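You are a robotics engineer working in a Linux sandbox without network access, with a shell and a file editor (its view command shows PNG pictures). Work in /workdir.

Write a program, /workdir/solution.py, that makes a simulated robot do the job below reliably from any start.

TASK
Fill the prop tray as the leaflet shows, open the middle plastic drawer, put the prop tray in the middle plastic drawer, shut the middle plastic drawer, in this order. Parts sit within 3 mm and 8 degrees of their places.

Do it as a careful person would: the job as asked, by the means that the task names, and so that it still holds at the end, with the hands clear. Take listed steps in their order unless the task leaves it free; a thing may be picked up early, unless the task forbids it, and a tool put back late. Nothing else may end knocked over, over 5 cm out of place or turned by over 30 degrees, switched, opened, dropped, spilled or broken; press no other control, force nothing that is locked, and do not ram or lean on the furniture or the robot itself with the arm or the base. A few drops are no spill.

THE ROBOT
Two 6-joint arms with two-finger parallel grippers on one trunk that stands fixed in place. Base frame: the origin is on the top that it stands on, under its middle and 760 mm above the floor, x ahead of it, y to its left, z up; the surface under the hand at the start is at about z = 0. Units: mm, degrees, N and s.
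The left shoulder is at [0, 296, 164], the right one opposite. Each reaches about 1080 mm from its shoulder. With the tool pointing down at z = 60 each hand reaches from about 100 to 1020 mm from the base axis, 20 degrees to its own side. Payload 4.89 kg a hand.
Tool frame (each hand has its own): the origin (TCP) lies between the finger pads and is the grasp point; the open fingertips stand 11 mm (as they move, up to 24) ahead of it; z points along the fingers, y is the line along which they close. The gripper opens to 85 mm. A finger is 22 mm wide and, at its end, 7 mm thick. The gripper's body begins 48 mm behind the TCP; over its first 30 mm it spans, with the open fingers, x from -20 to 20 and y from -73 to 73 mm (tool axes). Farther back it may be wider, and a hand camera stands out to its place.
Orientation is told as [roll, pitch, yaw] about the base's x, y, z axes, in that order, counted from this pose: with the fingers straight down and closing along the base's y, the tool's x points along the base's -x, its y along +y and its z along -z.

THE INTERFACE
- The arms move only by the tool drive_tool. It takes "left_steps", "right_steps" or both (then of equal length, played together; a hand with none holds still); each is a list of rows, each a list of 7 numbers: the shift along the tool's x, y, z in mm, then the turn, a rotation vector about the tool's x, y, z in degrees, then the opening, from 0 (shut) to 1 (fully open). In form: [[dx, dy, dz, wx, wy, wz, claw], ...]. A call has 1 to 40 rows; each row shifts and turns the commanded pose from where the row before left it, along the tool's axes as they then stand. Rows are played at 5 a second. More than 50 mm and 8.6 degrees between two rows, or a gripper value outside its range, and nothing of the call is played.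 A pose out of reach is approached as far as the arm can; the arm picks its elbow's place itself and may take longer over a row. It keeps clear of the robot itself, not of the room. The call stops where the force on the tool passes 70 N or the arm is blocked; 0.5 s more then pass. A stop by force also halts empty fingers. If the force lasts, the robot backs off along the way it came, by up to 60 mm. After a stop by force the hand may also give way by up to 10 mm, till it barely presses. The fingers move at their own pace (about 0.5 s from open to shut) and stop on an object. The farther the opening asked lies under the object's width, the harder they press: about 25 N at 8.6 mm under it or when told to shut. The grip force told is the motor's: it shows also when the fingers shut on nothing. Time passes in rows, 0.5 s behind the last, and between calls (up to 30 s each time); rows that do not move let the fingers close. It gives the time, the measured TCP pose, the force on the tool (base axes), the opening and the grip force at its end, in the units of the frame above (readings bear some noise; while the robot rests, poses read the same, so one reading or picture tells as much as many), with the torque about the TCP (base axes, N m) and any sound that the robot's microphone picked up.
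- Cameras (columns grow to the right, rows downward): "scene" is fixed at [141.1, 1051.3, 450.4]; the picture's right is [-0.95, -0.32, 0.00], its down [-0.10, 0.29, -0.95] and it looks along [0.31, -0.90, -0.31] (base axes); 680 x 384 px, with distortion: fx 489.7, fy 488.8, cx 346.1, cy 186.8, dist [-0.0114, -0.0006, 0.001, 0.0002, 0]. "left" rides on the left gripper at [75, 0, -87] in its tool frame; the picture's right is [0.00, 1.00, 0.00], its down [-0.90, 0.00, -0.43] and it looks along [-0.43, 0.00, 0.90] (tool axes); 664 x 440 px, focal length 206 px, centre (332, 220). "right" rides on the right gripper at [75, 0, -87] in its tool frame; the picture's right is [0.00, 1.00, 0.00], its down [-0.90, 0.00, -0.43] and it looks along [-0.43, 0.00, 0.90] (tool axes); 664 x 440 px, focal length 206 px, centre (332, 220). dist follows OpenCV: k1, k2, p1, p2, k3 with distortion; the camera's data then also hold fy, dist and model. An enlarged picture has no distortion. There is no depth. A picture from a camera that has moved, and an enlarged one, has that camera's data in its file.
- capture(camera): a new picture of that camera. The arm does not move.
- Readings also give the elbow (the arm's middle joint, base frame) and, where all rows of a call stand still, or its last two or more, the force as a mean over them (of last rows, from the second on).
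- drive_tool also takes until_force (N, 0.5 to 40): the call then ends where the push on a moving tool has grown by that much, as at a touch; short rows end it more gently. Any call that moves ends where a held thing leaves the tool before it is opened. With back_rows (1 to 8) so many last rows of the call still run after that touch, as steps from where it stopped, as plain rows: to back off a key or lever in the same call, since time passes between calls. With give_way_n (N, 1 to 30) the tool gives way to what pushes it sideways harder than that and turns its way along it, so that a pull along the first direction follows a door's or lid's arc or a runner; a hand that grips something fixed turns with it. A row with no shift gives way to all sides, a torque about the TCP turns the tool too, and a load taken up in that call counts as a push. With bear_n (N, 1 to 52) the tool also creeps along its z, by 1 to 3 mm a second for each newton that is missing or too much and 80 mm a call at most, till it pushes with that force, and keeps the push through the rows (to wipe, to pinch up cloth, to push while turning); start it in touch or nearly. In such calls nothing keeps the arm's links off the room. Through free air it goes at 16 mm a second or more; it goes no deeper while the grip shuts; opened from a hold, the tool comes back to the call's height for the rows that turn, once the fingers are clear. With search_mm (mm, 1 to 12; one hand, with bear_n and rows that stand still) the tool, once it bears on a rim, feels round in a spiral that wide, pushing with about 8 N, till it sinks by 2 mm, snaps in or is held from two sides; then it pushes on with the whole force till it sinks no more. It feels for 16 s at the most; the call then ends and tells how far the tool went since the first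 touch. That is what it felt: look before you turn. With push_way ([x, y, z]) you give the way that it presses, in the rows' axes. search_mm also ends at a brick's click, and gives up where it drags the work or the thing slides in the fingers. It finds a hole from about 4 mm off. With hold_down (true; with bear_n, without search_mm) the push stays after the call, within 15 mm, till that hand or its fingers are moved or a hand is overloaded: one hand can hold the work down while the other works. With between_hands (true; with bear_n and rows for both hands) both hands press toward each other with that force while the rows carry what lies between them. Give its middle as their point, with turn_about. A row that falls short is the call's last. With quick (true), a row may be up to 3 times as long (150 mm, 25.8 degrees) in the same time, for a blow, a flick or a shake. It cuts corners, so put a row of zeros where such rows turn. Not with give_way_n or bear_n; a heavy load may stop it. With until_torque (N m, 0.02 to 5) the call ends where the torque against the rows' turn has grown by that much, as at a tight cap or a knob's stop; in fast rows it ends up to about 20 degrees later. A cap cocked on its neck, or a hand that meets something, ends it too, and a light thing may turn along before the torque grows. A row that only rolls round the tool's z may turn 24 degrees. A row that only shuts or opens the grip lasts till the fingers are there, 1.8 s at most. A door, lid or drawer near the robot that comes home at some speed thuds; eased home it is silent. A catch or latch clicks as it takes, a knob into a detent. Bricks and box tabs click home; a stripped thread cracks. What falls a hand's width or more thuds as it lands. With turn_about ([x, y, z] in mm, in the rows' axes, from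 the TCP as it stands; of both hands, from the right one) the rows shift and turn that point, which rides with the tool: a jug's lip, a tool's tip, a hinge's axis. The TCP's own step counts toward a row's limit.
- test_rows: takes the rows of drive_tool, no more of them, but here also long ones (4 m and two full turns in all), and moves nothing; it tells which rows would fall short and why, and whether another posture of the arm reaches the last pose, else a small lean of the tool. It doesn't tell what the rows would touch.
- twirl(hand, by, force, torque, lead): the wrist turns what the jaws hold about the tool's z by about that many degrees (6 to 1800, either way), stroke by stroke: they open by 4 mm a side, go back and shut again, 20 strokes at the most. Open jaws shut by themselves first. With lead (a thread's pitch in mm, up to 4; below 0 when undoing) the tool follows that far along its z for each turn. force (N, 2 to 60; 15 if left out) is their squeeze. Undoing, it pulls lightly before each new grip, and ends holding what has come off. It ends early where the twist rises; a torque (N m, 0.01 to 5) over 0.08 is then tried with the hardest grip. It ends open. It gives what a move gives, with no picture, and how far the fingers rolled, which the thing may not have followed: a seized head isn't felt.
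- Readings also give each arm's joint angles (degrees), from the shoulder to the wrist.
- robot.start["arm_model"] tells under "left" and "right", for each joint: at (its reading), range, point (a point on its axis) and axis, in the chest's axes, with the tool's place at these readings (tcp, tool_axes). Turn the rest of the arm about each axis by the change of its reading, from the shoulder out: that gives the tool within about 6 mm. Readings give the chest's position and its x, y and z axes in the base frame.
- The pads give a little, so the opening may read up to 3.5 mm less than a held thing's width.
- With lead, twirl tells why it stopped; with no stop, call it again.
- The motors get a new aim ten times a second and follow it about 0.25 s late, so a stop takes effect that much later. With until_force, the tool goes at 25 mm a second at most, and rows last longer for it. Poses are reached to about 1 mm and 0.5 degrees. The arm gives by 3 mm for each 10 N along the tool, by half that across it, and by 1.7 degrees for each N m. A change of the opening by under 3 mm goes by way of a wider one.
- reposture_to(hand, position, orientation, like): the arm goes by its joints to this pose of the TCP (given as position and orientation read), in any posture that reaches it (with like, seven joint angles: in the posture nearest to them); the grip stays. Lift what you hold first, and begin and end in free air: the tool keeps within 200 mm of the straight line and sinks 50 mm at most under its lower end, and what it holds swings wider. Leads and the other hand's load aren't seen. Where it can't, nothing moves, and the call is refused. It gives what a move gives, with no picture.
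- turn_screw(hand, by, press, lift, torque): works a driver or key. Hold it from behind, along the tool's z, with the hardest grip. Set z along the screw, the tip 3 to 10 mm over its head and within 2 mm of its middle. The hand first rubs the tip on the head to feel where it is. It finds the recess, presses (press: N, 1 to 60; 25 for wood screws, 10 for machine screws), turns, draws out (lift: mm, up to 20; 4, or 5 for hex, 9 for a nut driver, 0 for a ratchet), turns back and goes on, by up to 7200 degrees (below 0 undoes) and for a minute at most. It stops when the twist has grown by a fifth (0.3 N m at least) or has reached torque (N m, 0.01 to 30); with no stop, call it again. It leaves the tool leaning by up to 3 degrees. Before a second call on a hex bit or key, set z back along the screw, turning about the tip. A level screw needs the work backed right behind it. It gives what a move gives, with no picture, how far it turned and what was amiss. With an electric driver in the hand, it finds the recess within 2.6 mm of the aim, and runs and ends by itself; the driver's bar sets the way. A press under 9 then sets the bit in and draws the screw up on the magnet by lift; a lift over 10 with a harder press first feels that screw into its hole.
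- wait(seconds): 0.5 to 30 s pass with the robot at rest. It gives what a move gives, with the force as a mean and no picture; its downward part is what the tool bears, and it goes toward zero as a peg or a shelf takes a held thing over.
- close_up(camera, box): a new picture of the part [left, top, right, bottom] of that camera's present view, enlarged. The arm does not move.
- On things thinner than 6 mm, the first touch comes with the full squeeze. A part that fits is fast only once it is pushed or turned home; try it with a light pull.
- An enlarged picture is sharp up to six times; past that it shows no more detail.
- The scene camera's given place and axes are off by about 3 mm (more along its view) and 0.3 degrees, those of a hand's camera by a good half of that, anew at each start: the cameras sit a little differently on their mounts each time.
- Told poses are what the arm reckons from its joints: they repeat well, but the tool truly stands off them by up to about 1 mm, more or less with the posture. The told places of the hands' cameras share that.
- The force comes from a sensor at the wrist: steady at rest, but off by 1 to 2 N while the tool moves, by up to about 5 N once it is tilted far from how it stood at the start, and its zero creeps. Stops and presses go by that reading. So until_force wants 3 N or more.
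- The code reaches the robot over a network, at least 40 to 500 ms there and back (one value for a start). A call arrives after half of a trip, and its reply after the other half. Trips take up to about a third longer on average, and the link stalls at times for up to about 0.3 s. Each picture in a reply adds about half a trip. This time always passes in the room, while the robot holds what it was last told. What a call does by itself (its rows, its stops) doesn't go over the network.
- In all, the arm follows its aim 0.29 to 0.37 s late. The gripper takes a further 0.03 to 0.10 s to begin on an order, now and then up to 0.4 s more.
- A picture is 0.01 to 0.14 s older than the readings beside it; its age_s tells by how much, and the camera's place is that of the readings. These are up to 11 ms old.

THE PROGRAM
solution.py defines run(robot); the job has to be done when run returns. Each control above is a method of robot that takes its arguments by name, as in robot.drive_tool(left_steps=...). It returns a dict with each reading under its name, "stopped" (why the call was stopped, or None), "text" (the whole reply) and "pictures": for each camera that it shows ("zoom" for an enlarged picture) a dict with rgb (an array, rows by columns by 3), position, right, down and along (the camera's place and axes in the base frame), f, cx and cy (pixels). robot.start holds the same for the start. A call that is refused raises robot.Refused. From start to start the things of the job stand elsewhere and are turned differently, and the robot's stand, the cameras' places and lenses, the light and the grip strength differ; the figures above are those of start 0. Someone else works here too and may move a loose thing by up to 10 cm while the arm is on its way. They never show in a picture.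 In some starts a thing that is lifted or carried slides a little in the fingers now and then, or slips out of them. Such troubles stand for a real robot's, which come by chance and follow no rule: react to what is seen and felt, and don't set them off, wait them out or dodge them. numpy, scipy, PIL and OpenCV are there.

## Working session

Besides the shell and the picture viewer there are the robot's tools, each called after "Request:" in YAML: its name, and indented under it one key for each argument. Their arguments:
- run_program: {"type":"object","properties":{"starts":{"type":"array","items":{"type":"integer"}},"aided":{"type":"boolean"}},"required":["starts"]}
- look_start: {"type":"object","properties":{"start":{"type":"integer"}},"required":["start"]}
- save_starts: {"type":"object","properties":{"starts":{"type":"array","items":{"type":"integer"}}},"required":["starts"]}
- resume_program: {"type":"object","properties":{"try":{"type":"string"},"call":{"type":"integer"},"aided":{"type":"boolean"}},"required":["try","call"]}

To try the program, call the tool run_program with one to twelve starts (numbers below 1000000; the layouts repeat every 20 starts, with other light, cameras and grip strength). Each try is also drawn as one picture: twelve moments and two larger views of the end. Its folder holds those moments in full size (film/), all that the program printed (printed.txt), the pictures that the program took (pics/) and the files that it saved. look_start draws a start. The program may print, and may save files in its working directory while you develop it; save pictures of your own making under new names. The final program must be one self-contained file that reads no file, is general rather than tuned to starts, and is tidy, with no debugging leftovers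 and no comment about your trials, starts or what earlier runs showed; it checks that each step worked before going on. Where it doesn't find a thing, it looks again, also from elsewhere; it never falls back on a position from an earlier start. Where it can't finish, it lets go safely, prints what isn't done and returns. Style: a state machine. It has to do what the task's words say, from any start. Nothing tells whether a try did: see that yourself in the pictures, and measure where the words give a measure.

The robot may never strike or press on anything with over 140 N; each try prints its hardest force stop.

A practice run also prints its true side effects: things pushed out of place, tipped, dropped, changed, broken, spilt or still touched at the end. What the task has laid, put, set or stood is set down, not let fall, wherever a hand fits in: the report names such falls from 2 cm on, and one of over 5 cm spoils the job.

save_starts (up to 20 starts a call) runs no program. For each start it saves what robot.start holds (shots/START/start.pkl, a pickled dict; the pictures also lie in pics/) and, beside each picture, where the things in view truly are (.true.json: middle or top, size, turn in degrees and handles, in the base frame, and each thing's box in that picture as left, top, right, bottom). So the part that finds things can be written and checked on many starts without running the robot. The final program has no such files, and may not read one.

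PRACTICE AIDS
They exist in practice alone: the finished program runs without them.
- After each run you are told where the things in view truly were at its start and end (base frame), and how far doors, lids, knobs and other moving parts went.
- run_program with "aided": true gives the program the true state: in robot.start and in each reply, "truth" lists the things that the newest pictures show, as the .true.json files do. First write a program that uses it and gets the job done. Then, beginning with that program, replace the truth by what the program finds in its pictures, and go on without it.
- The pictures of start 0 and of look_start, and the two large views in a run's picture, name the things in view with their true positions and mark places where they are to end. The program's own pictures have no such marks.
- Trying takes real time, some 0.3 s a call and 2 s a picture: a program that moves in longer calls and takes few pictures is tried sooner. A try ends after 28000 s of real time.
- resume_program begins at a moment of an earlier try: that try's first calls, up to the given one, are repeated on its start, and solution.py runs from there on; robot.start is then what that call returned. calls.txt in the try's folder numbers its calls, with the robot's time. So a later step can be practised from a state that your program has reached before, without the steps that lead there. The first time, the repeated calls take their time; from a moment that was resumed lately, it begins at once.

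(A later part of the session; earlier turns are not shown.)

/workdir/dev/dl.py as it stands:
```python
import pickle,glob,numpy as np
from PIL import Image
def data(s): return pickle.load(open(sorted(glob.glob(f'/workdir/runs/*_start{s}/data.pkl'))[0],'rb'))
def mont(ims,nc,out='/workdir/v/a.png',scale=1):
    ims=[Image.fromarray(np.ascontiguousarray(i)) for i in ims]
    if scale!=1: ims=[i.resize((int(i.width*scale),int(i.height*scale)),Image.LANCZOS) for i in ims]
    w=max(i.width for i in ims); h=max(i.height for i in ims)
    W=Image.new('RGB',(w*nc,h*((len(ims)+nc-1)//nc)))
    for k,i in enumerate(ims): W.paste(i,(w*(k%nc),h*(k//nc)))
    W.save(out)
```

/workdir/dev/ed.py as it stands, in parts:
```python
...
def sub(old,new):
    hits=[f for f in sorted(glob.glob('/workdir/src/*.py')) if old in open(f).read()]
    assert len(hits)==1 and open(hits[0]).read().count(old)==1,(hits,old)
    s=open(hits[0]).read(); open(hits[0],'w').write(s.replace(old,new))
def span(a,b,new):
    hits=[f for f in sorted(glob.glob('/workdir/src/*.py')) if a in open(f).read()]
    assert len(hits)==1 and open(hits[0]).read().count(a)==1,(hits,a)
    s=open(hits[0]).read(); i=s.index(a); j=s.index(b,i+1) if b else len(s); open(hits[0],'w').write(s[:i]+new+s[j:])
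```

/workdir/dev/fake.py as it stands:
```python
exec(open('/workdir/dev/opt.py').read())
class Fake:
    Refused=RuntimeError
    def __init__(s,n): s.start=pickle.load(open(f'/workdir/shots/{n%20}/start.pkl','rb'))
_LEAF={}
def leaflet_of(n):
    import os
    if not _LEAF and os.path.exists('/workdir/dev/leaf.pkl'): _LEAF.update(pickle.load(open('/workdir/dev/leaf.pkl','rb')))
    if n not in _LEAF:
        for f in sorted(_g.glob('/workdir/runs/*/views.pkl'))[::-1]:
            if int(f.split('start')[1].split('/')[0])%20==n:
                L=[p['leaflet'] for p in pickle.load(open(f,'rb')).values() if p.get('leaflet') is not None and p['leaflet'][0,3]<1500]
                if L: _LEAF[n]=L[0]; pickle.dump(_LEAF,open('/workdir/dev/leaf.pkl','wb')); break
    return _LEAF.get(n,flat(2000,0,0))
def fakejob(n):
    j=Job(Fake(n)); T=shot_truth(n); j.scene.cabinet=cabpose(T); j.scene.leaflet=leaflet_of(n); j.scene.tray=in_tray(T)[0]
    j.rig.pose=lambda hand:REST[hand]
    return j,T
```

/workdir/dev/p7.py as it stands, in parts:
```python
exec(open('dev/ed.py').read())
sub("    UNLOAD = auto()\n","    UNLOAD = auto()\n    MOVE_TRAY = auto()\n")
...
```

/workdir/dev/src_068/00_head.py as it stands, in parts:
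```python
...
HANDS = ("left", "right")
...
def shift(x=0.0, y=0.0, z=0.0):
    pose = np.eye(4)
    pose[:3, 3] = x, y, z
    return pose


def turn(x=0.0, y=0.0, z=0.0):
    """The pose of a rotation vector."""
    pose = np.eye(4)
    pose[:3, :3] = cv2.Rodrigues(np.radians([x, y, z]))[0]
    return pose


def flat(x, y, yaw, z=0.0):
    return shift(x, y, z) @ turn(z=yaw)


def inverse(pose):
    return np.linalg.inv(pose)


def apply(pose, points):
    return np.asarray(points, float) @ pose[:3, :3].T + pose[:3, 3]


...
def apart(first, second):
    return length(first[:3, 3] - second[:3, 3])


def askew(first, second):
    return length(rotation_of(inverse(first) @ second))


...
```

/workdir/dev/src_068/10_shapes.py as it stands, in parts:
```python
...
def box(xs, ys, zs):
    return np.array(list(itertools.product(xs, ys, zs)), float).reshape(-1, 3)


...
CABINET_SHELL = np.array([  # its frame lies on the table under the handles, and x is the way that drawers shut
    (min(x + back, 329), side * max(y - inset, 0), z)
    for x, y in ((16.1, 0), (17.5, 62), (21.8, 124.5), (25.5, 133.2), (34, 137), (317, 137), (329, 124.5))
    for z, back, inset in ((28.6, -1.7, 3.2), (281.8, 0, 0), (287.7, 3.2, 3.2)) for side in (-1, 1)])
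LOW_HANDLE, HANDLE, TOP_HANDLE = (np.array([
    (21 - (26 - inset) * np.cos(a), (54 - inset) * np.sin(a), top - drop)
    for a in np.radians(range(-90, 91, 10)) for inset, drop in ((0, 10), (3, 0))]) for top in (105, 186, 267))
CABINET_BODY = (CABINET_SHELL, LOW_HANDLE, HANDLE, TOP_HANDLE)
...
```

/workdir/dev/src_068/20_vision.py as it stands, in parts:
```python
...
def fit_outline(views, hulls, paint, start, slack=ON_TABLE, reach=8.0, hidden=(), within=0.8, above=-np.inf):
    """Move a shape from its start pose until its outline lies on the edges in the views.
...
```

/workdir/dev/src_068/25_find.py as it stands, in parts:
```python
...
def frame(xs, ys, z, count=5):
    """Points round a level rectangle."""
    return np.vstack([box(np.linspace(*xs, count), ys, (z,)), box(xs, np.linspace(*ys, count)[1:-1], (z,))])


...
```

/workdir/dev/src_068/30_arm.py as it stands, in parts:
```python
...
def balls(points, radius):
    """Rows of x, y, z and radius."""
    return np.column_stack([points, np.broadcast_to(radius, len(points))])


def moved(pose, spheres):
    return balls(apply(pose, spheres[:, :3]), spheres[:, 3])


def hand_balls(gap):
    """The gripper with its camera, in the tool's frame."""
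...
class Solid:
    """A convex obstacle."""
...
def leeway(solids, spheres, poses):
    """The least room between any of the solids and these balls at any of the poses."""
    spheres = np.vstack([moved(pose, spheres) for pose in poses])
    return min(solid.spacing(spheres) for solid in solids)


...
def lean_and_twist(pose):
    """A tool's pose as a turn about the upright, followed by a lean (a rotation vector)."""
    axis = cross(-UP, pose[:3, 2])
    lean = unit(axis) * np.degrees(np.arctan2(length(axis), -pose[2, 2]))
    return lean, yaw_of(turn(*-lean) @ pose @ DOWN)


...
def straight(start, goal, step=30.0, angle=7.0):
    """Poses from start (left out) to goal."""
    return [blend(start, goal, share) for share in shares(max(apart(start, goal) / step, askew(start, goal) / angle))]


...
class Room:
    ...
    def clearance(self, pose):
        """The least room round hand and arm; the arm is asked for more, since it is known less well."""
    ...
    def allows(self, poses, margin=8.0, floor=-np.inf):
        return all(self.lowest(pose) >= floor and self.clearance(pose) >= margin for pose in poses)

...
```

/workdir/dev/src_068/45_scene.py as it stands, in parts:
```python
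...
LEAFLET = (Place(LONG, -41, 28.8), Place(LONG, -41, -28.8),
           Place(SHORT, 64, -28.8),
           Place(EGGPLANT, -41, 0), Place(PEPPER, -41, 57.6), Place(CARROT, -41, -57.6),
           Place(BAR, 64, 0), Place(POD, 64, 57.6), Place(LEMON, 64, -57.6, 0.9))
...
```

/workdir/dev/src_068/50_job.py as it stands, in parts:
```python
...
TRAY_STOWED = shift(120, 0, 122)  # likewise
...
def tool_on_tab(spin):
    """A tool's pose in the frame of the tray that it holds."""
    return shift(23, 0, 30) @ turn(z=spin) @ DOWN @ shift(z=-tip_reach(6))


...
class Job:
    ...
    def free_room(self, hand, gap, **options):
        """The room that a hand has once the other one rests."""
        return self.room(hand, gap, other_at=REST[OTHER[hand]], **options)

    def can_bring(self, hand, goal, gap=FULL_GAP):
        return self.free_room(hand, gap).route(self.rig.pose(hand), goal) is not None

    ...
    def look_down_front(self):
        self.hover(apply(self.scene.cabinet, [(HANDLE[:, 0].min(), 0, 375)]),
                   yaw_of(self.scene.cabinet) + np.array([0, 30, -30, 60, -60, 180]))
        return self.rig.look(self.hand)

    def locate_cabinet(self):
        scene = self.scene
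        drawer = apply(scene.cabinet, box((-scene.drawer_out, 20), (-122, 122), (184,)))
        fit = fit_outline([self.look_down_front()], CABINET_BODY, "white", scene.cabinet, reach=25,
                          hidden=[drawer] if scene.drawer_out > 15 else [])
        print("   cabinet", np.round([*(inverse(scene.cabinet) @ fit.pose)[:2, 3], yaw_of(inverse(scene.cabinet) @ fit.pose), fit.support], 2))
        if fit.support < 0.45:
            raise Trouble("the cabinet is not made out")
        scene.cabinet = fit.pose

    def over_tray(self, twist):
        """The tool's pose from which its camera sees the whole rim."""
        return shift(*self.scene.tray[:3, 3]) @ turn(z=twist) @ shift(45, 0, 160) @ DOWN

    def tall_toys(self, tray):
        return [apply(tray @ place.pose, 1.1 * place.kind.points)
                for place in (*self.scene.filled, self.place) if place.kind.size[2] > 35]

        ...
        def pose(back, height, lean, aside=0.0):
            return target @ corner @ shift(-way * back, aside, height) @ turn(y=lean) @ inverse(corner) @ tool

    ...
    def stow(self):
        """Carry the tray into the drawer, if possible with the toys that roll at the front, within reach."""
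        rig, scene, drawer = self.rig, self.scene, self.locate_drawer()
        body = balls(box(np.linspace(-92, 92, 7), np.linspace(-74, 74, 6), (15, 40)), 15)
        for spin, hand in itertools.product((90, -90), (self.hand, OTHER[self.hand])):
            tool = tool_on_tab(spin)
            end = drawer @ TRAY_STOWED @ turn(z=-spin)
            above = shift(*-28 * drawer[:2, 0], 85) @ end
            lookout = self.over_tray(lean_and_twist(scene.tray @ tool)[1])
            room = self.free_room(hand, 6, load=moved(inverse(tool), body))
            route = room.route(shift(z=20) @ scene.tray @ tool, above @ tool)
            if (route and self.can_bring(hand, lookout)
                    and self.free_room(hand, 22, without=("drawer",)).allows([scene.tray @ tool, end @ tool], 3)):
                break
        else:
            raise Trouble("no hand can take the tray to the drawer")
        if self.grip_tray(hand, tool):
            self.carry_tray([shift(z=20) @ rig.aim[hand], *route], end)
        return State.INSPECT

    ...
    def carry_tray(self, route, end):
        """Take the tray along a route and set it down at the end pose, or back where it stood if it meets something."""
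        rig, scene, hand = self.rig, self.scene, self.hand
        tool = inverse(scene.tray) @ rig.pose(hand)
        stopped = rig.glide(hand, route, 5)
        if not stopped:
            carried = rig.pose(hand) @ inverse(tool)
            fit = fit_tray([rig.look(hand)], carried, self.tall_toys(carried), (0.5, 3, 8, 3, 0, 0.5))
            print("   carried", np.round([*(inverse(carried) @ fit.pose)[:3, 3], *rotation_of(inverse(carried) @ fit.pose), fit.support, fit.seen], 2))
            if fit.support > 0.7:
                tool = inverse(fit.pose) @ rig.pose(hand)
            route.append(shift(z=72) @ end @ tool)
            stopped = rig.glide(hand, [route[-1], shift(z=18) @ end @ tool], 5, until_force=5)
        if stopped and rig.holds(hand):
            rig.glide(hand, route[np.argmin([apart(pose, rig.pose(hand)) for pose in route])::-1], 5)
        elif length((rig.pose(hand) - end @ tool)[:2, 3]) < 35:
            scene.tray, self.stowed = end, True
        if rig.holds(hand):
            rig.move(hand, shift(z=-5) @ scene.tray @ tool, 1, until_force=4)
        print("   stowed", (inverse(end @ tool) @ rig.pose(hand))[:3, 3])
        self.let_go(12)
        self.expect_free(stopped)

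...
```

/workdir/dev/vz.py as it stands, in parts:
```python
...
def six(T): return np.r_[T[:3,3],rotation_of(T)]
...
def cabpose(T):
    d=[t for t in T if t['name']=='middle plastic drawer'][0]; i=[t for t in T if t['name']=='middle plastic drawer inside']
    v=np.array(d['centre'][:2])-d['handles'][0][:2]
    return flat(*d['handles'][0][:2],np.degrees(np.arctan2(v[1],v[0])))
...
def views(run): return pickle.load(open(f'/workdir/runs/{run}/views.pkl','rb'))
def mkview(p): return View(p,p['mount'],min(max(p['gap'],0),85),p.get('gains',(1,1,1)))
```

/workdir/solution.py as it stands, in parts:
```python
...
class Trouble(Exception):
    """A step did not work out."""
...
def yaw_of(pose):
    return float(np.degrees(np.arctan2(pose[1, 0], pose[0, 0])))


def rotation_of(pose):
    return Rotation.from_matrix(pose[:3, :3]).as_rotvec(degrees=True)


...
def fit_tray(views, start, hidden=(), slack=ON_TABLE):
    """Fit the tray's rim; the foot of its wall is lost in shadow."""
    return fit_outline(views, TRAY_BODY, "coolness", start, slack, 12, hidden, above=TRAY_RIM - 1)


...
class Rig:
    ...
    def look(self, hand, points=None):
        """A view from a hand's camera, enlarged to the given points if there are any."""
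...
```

```bash
cd /workdir && grep -n "def find_cabinet" -A32 src/25_find.py; grep -n "def fit_tray" -A14 src/25_find.py; grep -n "def fit_outline" -A50 src/20_vision.py
```

```text
50:def find_cabinet(views):
51-    inside = box((35, 120), (-122, -60, 0, 60, 122), (40, 160, 270))
52-    outside = np.vstack([box((-5,), np.linspace(-120, 120, 7), (30,)), box((20,), (-150, 150), (30, 160, 270)),
53-                         box((70, 120), (-155, 155), (30, 270))])
54-    starts = scan(views, "white", inside, outside, range(-110, 111, 5))[:3]
55-    return best_fit(views, CABINET_BODY, "white", starts, 0.35, reach=25)
56-
57-
58-def find_leaflet(views):
59-    inside = np.vstack([box((z * 153 / 259,), np.linspace(-200, 200, 7), (z,)) for z in (10, 110, 245)])
60-    outside = np.vstack([box((z * 153 / 259,), (-235, 235), (z,)) for z in (10, 110, 245)]
61-                        + [box((-20,), np.linspace(-200, 200, 5), (10, 110))])
62-    starts = scan(views, "white", inside, outside, range(-90, 91, 5))[:3]
63-    return best_fit(views, LEAFLET_SHEET, "white", starts, 0.3, reach=25, within=3)
64-
65-
66-def find_rack(views):
67-    inside = box(np.linspace(-56, 56, 5), np.linspace(-56, 56, 6), (12,))
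68-    starts = scan(views, "wood", inside, frame((-82, 82), (-78, 78), 12), range(0, 180, 6))[:4]
69-    return best_fit(views, RACK_BODY, "wood", starts, 0.4, reach=12)
70-
71-
72-def spine_contrast(views, tray):
73-    """How plainly the tray's off-centre spine shows where this pose has it."""
74-    strip = apply(tray, box(np.arange(13, 34), (-75, -65, -55, -45, 45, 55, 65, 75), (22,))).reshape(21, 8, 3)
75-    total = 0.0
76-    for view in views:
77-        pixels = view.project(strip)
78-        if view.sample(view.open, pixels).min() > 0.99:
79-            total += np.median(view.sample(view.shades["blueness"], pixels), axis=1).std()
80-    return total
81-
82-
83:def fit_tray(views, start, hidden=(), slack=ON_TABLE):
84-    """Fit the tray's rim; the foot of its wall is lost in shadow."""
85-    return fit_outline(views, TRAY_BODY, "coolness", start, slack, 12, hidden, above=TRAY_RIM - 1)
86-
87-
88-def find_tray(views, known=None):
89-    """The tray on the table.  Its outline is the same after a half turn: the spine or the known pose decides."""
90-    starts = scan(views, "thing", frame((-98, 98), (-80, 80), 15, 7), frame((-122, 122), (-104, 104), 15),
91-                  range(0, 180, 6))[:3]
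92-    tray = best_fit(views, TRAY_BODY, "slate", starts, 0.5 if known is None else 0.28, reach=15)  # toys hide its rim
93-    if tray is None:
94-        return None
95-    both = (tray, tray @ turn(z=180))
96-    if known is None:
97-        whole = [view for view in views if view.sample(view.open, view.project(apply(tray, TRAY_BODY[0]))).min() > 0.99]
195:def fit_outline(views, hulls, paint, start, slack=ON_TABLE, reach=8.0, hidden=(), within=0.8, above=-np.inf):
196-    """Move a shape from its start pose until its outline lies on the edges in the views.
197-
198-    Left out are the parts that the `hidden` hulls cover and those lower than `above` in the shape's frame.
199-    """
200-    scale = np.array(slack, float) * (1, 1, 1, *np.radians([1, 1, 1]))
201-    usable = [view.open & ~view.cover(hidden, grow=2) for view in views]
202-    pose, total, support, seen = start, np.zeros(6), 0.0, 0.0
203-    for span in np.geomspace(reach, 1.5 * within, 5).repeat(2):
204-        slopes, misses, weights, good, visible, count = [], [], [], 0, 0, 0
205-        for view, mask in zip(views, usable):
206-            points, normals = outline(view, hulls, pose)
207-            pixels = view.project(points)
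208-            count += len(points)
209-            keep = np.minimum(view.sample(mask, pixels - 4 * normals), view.sample(mask, pixels + 4 * normals)) > 0.99
210-            keep &= apply(inverse(pose), points)[:, 2] > above
211-            if not keep.any():
212-                continue
213-            points, normals, pixels = points[keep], normals[keep], pixels[keep]
214-            local = apply(inverse(view.pose), points)
215-            grain = np.maximum(local[:, 2], 20) / view.f
216-            offsets, found = find_edges(view, paint, pixels, normals, max(span / np.median(grain), 2.5))
217-            found &= view.sample(mask, pixels + (offsets[:, None] + 2) * normals) > 0.99
218-            outward = np.column_stack([normals, -np.sum(normals * local[:, :2], axis=1) / (grain * view.f)])
219-            outward = outward @ view.pose[:3, :3].T @ pose[:3, :3]
220-            miss = offsets * grain
221-            slopes.append(np.hstack([outward, np.cross(apply(inverse(pose), points), outward)]) * scale)
222-            misses.append(miss)
223-            weights.append(found / (1 + (miss / np.maximum(span / 3, 0.7 * grain)) ** 2) ** 2 / (0.3 + grain ** 2))
224-            good += np.sum(found & (np.abs(miss) < np.maximum(within, 1.2 * grain)))
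225-            visible += len(points)
226-        if visible < 8:
227-            return Fit(pose, 0.0, 0.0)
228-        slopes, misses, weights = np.vstack(slopes), np.hstack(misses), np.hstack(weights)
229-        step = np.linalg.solve((slopes.T * weights) @ slopes + np.eye(6), (slopes.T * weights) @ misses - total)
230-        total += step
231-        pose = pose @ shift(*(step * scale)[:3]) @ turn(*np.degrees(step * scale)[3:])
232-        support, seen = good / visible, visible / count
233-    return Fit(pose, float(support), float(seen))
234-
235-
236-FINGER_BOX = [202, 190, 462, 362]  # the part of a hand camera's view that shows the open fingers
237-
238-
239-def fit_mount(picture, gains=(1, 1, 1)):
240-    """Where a camera truly sits on its tool, from a picture of the open fingers."""
241-    view = View(picture, gains=gains)
242-    backs = [box((-8, 16), (side * 49, side * 70), (-2, -30)) for side in (-1, 1)]
243-    view.open = ~view.cover(backs, view.tool)
244-    view.open[int(view.project(apply(view.tool, (0, 0, -18)))[1]):] = False
245-    fit = fit_outline([view], finger_pads(FULL_GAP), "finger", view.tool, (3, 3, 3, 0, 0, 0.3), 5, within=0.3)
```

```bash
cd /workdir && cat > dev/t80.py <<'EOF'
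exec(open('/workdir/dev/fake.py').read())
for n in range(20):
    j,T=fakejob(n); scene=j.scene; scene.drawer_out=205; drawer=scene.cabinet@shift(-205)
    out=[]
    for levels,h in (((15,40),85),((0,20,40),100),((-8,15,40),108)):
        body = balls(box(np.linspace(-92, 92, 7), np.linspace(-74, 74, 6), levels), 15)
        res=''
        for spin, hand in itertools.product((90, -90), HANDS):
            tool = tool_on_tab(spin)
            end = drawer @ TRAY_STOWED @ turn(z=-spin)
            above = shift(*-28 * drawer[:2, 0], h) @ end
            lookout = j.over_tray(lean_and_twist(scene.tray @ tool)[1])
            room = j.free_room(hand, 6, load=moved(inverse(tool), body))
            route = room.route(shift(z=20) @ scene.tray @ tool, above @ tool)
            ok=(route and j.can_bring(hand, lookout) and j.free_room(hand, 22, without=("drawer",)).allows([scene.tray @ tool, end @ tool], 3))
            res+=' %s%+d:%s'%(hand[0],spin//90,'%3d/%2d'%(max((p@inverse(tool))[2,3] for p in route),room.clearance(above@tool)) if ok else '  --  ')
        out.append(res)
    print(n,' |'.join(out))
EOF
python3 dev/t80.py
```

```text
0  l+1:  --   r+1:208/19 l-1:  --   r-1:208/19 | l+1:  --   r+1:223/19 l-1:  --   r-1:223/19 | l+1:  --   r+1:231/20 l-1:  --   r-1:231/20
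1  l+1:  --   r+1:208/19 l-1:  --   r-1:208/19 | l+1:  --   r+1:223/19 l-1:  --   r-1:223/19 | l+1:  --   r+1:231/20 l-1:  --   r-1:231/20
2  l+1:  --   r+1:208/19 l-1:208/19 r-1:208/19 | l+1:  --   r+1:223/19 l-1:223/19 r-1:223/19 | l+1:  --   r+1:231/20 l-1:231/20 r-1:231/20
3  l+1:  --   r+1:208/19 l-1:  --   r-1:208/19 | l+1:  --   r+1:223/19 l-1:  --   r-1:223/19 | l+1:  --   r+1:231/20 l-1:  --   r-1:231/20
4  l+1:  --   r+1:208/19 l-1:  --   r-1:208/19 | l+1:  --   r+1:223/19 l-1:  --   r-1:223/18 | l+1:  --   r+1:231/20 l-1:  --   r-1:231/20
5  l+1:208/19 r+1:208/19 l-1:  --   r-1:208/19 | l+1:223/19 r+1:223/19 l-1:  --   r-1:223/19 | l+1:231/20 r+1:231/20 l-1:  --   r-1:231/20
6  l+1:  --   r+1:208/19 l-1:  --   r-1:208/19 | l+1:  --   r+1:223/19 l-1:  --   r-1:223/19 | l+1:  --   r+1:231/20 l-1:  --   r-1:231/20
7  l+1:  --   r+1:208/19 l-1:  --   r-1:208/19 | l+1:  --   r+1:223/19 l-1:  --   r-1:223/19 | l+1:  --   r+1:231/20 l-1:  --   r-1:231/20
8  l+1:208/19 r+1:208/19 l-1:208/19 r-1:208/19 | l+1:223/19 r+1:223/19 l-1:223/17 r-1:223/19 | l+1:231/20 r+1:231/20 l-1:231/ 5 r-1:231/20
9  l+1:  --   r+1:208/19 l-1:  --   r-1:208/19 | l+1:  --   r+1:223/18 l-1:  --   r-1:223/19 | l+1:  --   r+1:231/20 l-1:  --   r-1:231/20
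10  l+1:  --   r+1:208/19 l-1:  --   r-1:208/19 | l+1:  --   r+1:223/19 l-1:  --   r-1:223/19 | l+1:  --   r+1:231/20 l-1:  --   r-1:231/20
11  l+1:  --   r+1:208/19 l-1:  --   r-1:208/19 | l+1:  --   r+1:223/19 l-1:  --   r-1:223/19 | l+1:  --   r+1:231/20 l-1:  --   r-1:231/20
12  l+1:  --   r+1:208/19 l-1:  --   r-1:208/19 | l+1:  --   r+1:223/18 l-1:  --   r-1:223/19 | l+1:  --   r+1:231/20 l-1:  --   r-1:231/20
13  l+1:  --   r+1:208/19 l-1:  --   r-1:208/19 | l+1:  --   r+1:223/19 l-1:  --   r-1:223/19 | l+1:  --   r+1:231/20 l-1:  --   r-1:231/20
14  l+1:  --   r+1:208/19 l-1:  --   r-1:208/19 | l+1:  --   r+1:223/18 l-1:  --   r-1:223/19 | l+1:  --   r+1:231/20 l-1:  --   r-1:231/20
15  l+1:  --   r+1:208/19 l-1:  --   r-1:208/19 | l+1:  --   r+1:223/19 l-1:  --   r-1:223/19 | l+1:  --   r+1:231/20 l-1:  --   r-1:231/20
16  l+1:  --   r+1:208/19 l-1:  --   r-1:208/19 | l+1:  --   r+1:223/19 l-1:  --   r-1:223/19 | l+1:  --   r+1:231/20 l-1:  --   r-1:231/20
17  l+1:  --   r+1:208/19 l-1:  --   r-1:208/19 | l+1:  --   r+1:223/19 l-1:  --   r-1:223/19 | l+1:  --   r+1:231/20 l-1:  --   r-1:231/20
18  l+1:  --   r+1:208/19 l-1:  --   r-1:208/19 | l+1:  --   r+1:223/18 l-1:  --   r-1:223/19 | l+1:  --   r+1:231/20 l-1:  --   r-1:231/20
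19  l+1:  --   r+1:208/19 l-1:  --   r-1:208/19 | l+1:  --   r+1:223/19 l-1:  --   r-1:223/19 | l+1:  --   r+1:231/20 l-1:  --   r-1:231/20
```

```bash
cd /workdir && cat dev/vz.py && cat > dev/t81.py <<'EOF'
exec(open('/workdir/dev/vz.py').read())
import time
rng=np.random.default_rng(0)
def search(view,cab,out):
    offs=sorted(itertools.product(range(-90,91,45),range(-90,91,45),(0,12,-12)),key=length)
    res=[]
    for o in offs:
        st=cab@flat(*o)
        f=fit_outline([view],CABINET_BODY,'white',st,reach=25,hidden=[apply(st,box((-out,20),(-122,122),(184,)))] if out>15 else [])
        res.append(f)
    return res
fs=sorted(_g.glob('runs/06*/views.pkl')+_g.glob('runs/05[0-4]*/views.pkl'))
for f in fs[::2]+['runs/068_start4154/views.pkl']:
    run=f.split('/')[1]; done=0
    for n,p in views(run).items():
        if 'locate_cabinet' not in p['who'] or done>1: continue
        if run.endswith('4154') and n<400: continue
        done+=1
        v=mkview(p); out=205 if run.endswith('4154') else 0
        true=cabpose(p['truth']) if p.get('truth') and any('drawer' in t['name'] for t in p['truth']) else None
        base=fit_outline([v],CABINET_BODY,'white',p['cabinet'],reach=25)
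        a=rng.uniform(0,6.28); r=rng.uniform(40,100)
        cab=p['cabinet'] if out else p['cabinet']@flat(r*np.cos(a),r*np.sin(a),rng.uniform(-12,12))
        t=time.time(); res=search(v,cab,out); t=time.time()-t
        ref=max(res,key=lambda f:f.support*f.seen).pose if out else base.pose
        right=[f for f in res if apart(f.pose,ref)<4 and askew(f.pose,ref)<2]; wrong=[f for f in res if not(apart(f.pose,ref)<4 and askew(f.pose,ref)<2)]
        w=max(wrong,key=lambda f:f.support*f.seen)
        print(run,n,'base %.2f %.2f'%(base.support,base.seen),'right',len(right),'%.2f'%max([f.support*f.seen for f in right]+[0]),'wrong %.2f (%.2f) maxsup %.2f'%(w.support*w.seen,w.support,max(f.support for f in wrong)),six(inverse(ref)@w.pose)[[0,1,5]],'%.1fs'%t)
EOF
python3 dev/t81.py 2>&1 | tail -40
```

```text
import glob as _g
for _f in sorted(_g.glob('/workdir/src/*.py')): exec(compile(open(_f).read(),_f,'exec'))
exec(open('/workdir/dev/dl.py').read())
np.set_printoptions(precision=2,suppress=True,linewidth=220)
def draw(view,items,img=None):
    img=(view.rgb*255).astype(np.uint8).copy() if img is None else img
    for hulls,pose in items:
        pts,_=outline(view,hulls,pose,1.0)
        for u,v in np.round(view.project(pts)).astype(int):
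            if 0<=u<img.shape[1] and 0<=v<img.shape[0]: img[v,u]=(0,255,255)
    return img
def tpose(t,z=None): return flat(*t['centre'][:2],t['yaw'],t['centre'][2] if z is None else z)
def six(T): return np.r_[T[:3,3],rotation_of(T)]
STARTS=sorted({int(f.split('start')[1].split('/')[0]) for f in _g.glob('/workdir/runs/*_start*/data.pkl')})
def drawfit(view,hulls,paint,pose,reach=4,img=None,tol=1.2):
    img=(view.rgb*255).astype(np.uint8).copy() if img is None else img
    pts,n=outline(view,hulls,pose,1.5); px=view.project(pts); k=view.sample(view.open,px)>.99
    if not k.any(): return img
    o,ok=find_edges(view,paint,px[k],n[k],reach)
    for (u,v),a,b in zip(px[k],o,ok): cv2.circle(img,(int(round(u)),int(round(v))),1,(255,0,255) if not b else (0,255,0) if abs(a)<tol else (255,0,0) if a>0 else (0,128,255),-1)
    return img
def mounts(D): return {h:fit_mount(D[h+'_fing1']).pose for h in HANDS}
KINDS={'carrot':CARROT,'eggplant':EGGPLANT,'lemon':LEMON,'pod':POD,'pepper':PEPPER,'bar':BAR}
def cabpose(T):
    d=[t for t in T if t['name']=='middle plastic drawer'][0]; i=[t for t in T if t['name']=='middle plastic drawer inside']
    v=np.array(d['centre'][:2])-d['handles'][0][:2]
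    return flat(*d['handles'][0][:2],np.degrees(np.arctan2(v[1],v[0])))
def shot_truth(s):
    import json
    out=[]
    for f in _g.glob(f'/workdir/shots/{s%20}/pics/*.true.json'):
        j=json.load(open(f)); j=j['things'] if isinstance(j,dict) else j
        for t in j:
            t.pop('box',None)
            if t not in out: out.append(t)
    return out
def views(run): return pickle.load(open(f'/workdir/runs/{run}/views.pkl','rb'))
def mkview(p): return View(p,p['mount'],min(max(p['gap'],0),85),p.get('gains',(1,1,1)))
050_start72 129 base 0.93 0.54 right 15 0.50 wrong 0.21 (0.39) maxsup 0.39 [ -0.14 -20.18   2.09] 2.9s
053_start79 280 base 0.93 0.54 right 14 0.50 wrong 0.23 (0.43) maxsup 0.43 [ 0.44  5.67 -0.33] 2.2s
053_start79 412 base 0.93 0.53 right 14 0.50 wrong 0.17 (0.40) maxsup 0.40 [-158.42    1.28   -0.33] 2.7s
053_start81 226 base 0.90 0.55 right 9 0.50 wrong 0.18 (0.35) maxsup 0.35 [ 6.9   2.82 -3.43] 2.4s
053_start81 360 base 0.92 0.53 right 12 0.49 wrong 0.26 (0.48) maxsup 0.48 [ 0.15  6.48 -0.65] 2.5s
053_start83 213 base 0.91 0.55 right 13 0.50 wrong 0.20 (0.38) maxsup 0.38 [ 4.09  2.48 -2.2 ] 2.5s
053_start83 359 base 0.92 0.53 right 15 0.50 wrong 0.18 (0.42) maxsup 0.42 [-179.99    2.2    -0.51] 2.7s
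054_start82 305 base 0.93 0.53 right 11 0.49 wrong 0.24 (0.44) maxsup 0.44 [ -0.2  -14.06   1.36] 2.5s
054_start82 348 base 0.92 0.54 right 11 0.50 wrong 0.19 (0.29) maxsup 0.40 [-74.86   0.25  -0.1 ] 2.8s
054_start85 254 base 0.92 0.54 right 12 0.50 wrong 0.21 (0.40) maxsup 0.40 [ 3.71  2.81 -2.08] 2.6s
054_start85 297 base 0.90 0.54 right 11 0.49 wrong 0.20 (0.31) maxsup 0.38 [-69.77   0.42  -0.14] 2.8s
054_start87 214 base 0.90 0.53 right 8 0.48 wrong 0.17 (0.47) maxsup 0.47 [-97.02   0.53  -0.17] 3.7s
054_start87 259 base 0.90 0.54 right 11 0.49 wrong 0.17 (0.40) maxsup 0.40 [-181.98    0.38   -0.09] 2.8s
068_start4017 227 base 0.90 0.51 right 14 0.46 wrong 0.20 (0.39) maxsup 0.47 [-0.1  19.1  -1.67] 2.9s
068_start4017 270 base 0.91 0.51 right 13 0.46 wrong 0.22 (0.43) maxsup 0.47 [-0.08 12.23 -1.12] 2.9s
068_start4057 229 base 0.90 0.54 right 13 0.49 wrong 0.18 (0.32) maxsup 0.32 [ 0.37  7.83 -4.04] 2.6s
068_start4057 272 base 0.91 0.54 right 15 0.50 wrong 0.19 (0.37) maxsup 0.37 [ -0.11 -19.98   2.11] 2.7s
068_start4154 409 base 0.10 0.52 right 4 0.28 wrong 0.21 (0.43) maxsup 0.57 [-76.1    0.61  -0.2 ] 2.2s
068_start4154 435 base 0.09 0.52 right 5 0.28 wrong 0.21 (0.43) maxsup 0.57 [-76.16   0.62  -0.2 ] 2.2s
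068_start4154 409 base 0.10 0.52 right 4 0.28 wrong 0.21 (0.43) maxsup 0.57 [-76.1    0.61  -0.2 ] 2.4s
068_start4154 435 base 0.09 0.52 right 5 0.28 wrong 0.21 (0.43) maxsup 0.57 [-76.16   0.62  -0.2 ] 2.2s
```

```bash
cd /workdir && python3 - <<'EOF'
exec(open('dev/ed.py').read())
span('    def locate_cabinet(self):','    def over_tray(self, twist):','''    def locate_cabinet(self):
        """Look down the cabinet's front, and follow it if it has been moved."""
        scene, view, fits = self.scene, self.look_down_front(), []
        drawer = box((-scene.drawer_out, 20), (-122, 122), (184,))
        for offset in sorted(box(range(-90, 91, 45), range(-90, 91, 45), (0, 12, -12)), key=length):
            start = scene.cabinet @ flat(*offset)
            fits.append(fit_outline([view], CABINET_BODY, "white", start, reach=25,
                                    hidden=[apply(start, drawer)] if scene.drawer_out > 15 else []))
            if fits[-1].support * fits[-1].seen > 0.36:
                break
        fit = max(fits, key=lambda fit: fit.support * fit.seen)
        print("   cabinet", np.round([*(inverse(scene.cabinet) @ fit.pose)[:2, 3], yaw_of(inverse(scene.cabinet) @ fit.pose), fit.support], 2), len(fits))
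        if fit.support < 0.45:
            raise Trouble("the cabinet is not made out")
        scene.cabinet = fit.pose

''')
sub('''        body = balls(box(np.linspace(-92, 92, 7), np.linspace(-74, 74, 6), (15, 40)), 15)
''','''        body = balls(box(np.linspace(-92, 92, 7), np.linspace(-74, 74, 6), (-8, 15, 40)), 15)  # with room to sag
''')
sub('above = shift(*-28 * drawer[:2, 0], 85) @ end','above = shift(*-28 * drawer[:2, 0], 105) @ end')
span('''            carried = rig.pose(hand) @ inverse(tool)
''','''            route.append(shift(z=72) @ end @ tool)''','''            view, carried = rig.look(hand), rig.pose(hand) @ inverse(tool)
            fit = max((fit_tray([view], start, self.tall_toys(start), (0.5, 3, 8, 3, 0, 0.5))
                       for start in (carried @ shift(z=-sag) for sag in (0, 8, 16, 24))), key=lambda fit: fit.support)
            print("   carried", np.round([*(inverse(carried) @ fit.pose)[:3, 3], *rotation_of(inverse(carried) @ fit.pose), fit.support, fit.seen], 2))
            if fit.support > 0.7:
                slid = inverse(fit.pose) @ rig.pose(hand)
                route, tool = [pose @ inverse(tool) @ slid for pose in route], slid
''')
EOF
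grep -n "def box" -A4 src/*.py; sed -n '/def carry_tray/,/def shut_drawer/p' src/50_job.py; ./build.sh dev
```

```text
src/10_shapes.py:3:def box(xs, ys, zs):
src/10_shapes.py-4-    return np.array(list(itertools.product(xs, ys, zs)), float).reshape(-1, 3)
src/10_shapes.py-5-
src/10_shapes.py-6-
src/10_shapes.py-7-def block(long, wide, high):
    def carry_tray(self, route, end):
        """Take the tray along a route and set it down at the end pose, or back where it stood if it meets something."""
        rig, scene, hand = self.rig, self.scene, self.hand
        tool = inverse(scene.tray) @ rig.pose(hand)
        stopped = rig.glide(hand, route, 5)
        if not stopped:
            view, carried = rig.look(hand), rig.pose(hand) @ inverse(tool)
            fit = max((fit_tray([view], start, self.tall_toys(start), (0.5, 3, 8, 3, 0, 0.5))
                       for start in (carried @ shift(z=-sag) for sag in (0, 8, 16, 24))), key=lambda fit: fit.support)
            print("   carried", np.round([*(inverse(carried) @ fit.pose)[:3, 3], *rotation_of(inverse(carried) @ fit.pose), fit.support, fit.seen], 2))
            if fit.support > 0.7:
                slid = inverse(fit.pose) @ rig.pose(hand)
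                route, tool = [pose @ inverse(tool) @ slid for pose in route], slid
            route.append(shift(z=72) @ end @ tool)
            stopped = rig.glide(hand, [route[-1], shift(z=18) @ end @ tool], 5, until_force=5)
        if stopped and rig.holds(hand):
            rig.glide(hand, route[np.argmin([apart(pose, rig.pose(hand)) for pose in route])::-1], 5)
        elif length((rig.pose(hand) - end @ tool)[:2, 3]) < 35:
            scene.tray, self.stowed = end, True
        if rig.holds(hand):
            rig.move(hand, shift(z=-5) @ scene.tray @ tool, 1, until_force=4)
        print("   stowed", (inverse(end @ tool) @ rig.pose(hand))[:3, 3])
        self.let_go(12)
        self.expect_free(stopped)

    def shut_drawer(self):
2186 solution.py
```

```bash
cd /workdir && cat > dev/t82.py <<'EOF'
exec(open('/workdir/dev/fake.py').read())
print(TOP_HANDLE.min(0),TOP_HANDLE.max(0),CABINET_SHELL.min(0),CABINET_SHELL.max(0))
S=[Solid(TOP_HANDLE),Solid(CABINET_SHELL)]
for spin in (90,-90):
    end=shift(-205)@TRAY_STOWED@turn(z=-spin); tool=tool_on_tab(spin)
    pts=np.vstack([apply(p.pose,p.kind.points) for p in LEAFLET]+[frame((-106,106),(-88,88),22,40)])
    for h in (85,105):
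        a=shift(-28,0,h)@end; b=shift(z=72)@end
        P=[a]+straight(a,b,2)
        print(spin,h,round(leeway(S,balls(pts,0),P),1),round(leeway(S,hand_balls(6),[p@tool for p in P]),1))
EOF
python3 dev/t82.py
```

```text
[ -5. -54. 257.] [ 21.  54. 267.] [  14.4 -137.    28.6] [329.  137.  287.7]
90 85 12.7 61.4
90 105 12.7 61.4
-90 85 12.7 61.4
-90 105 12.7 61.4
```

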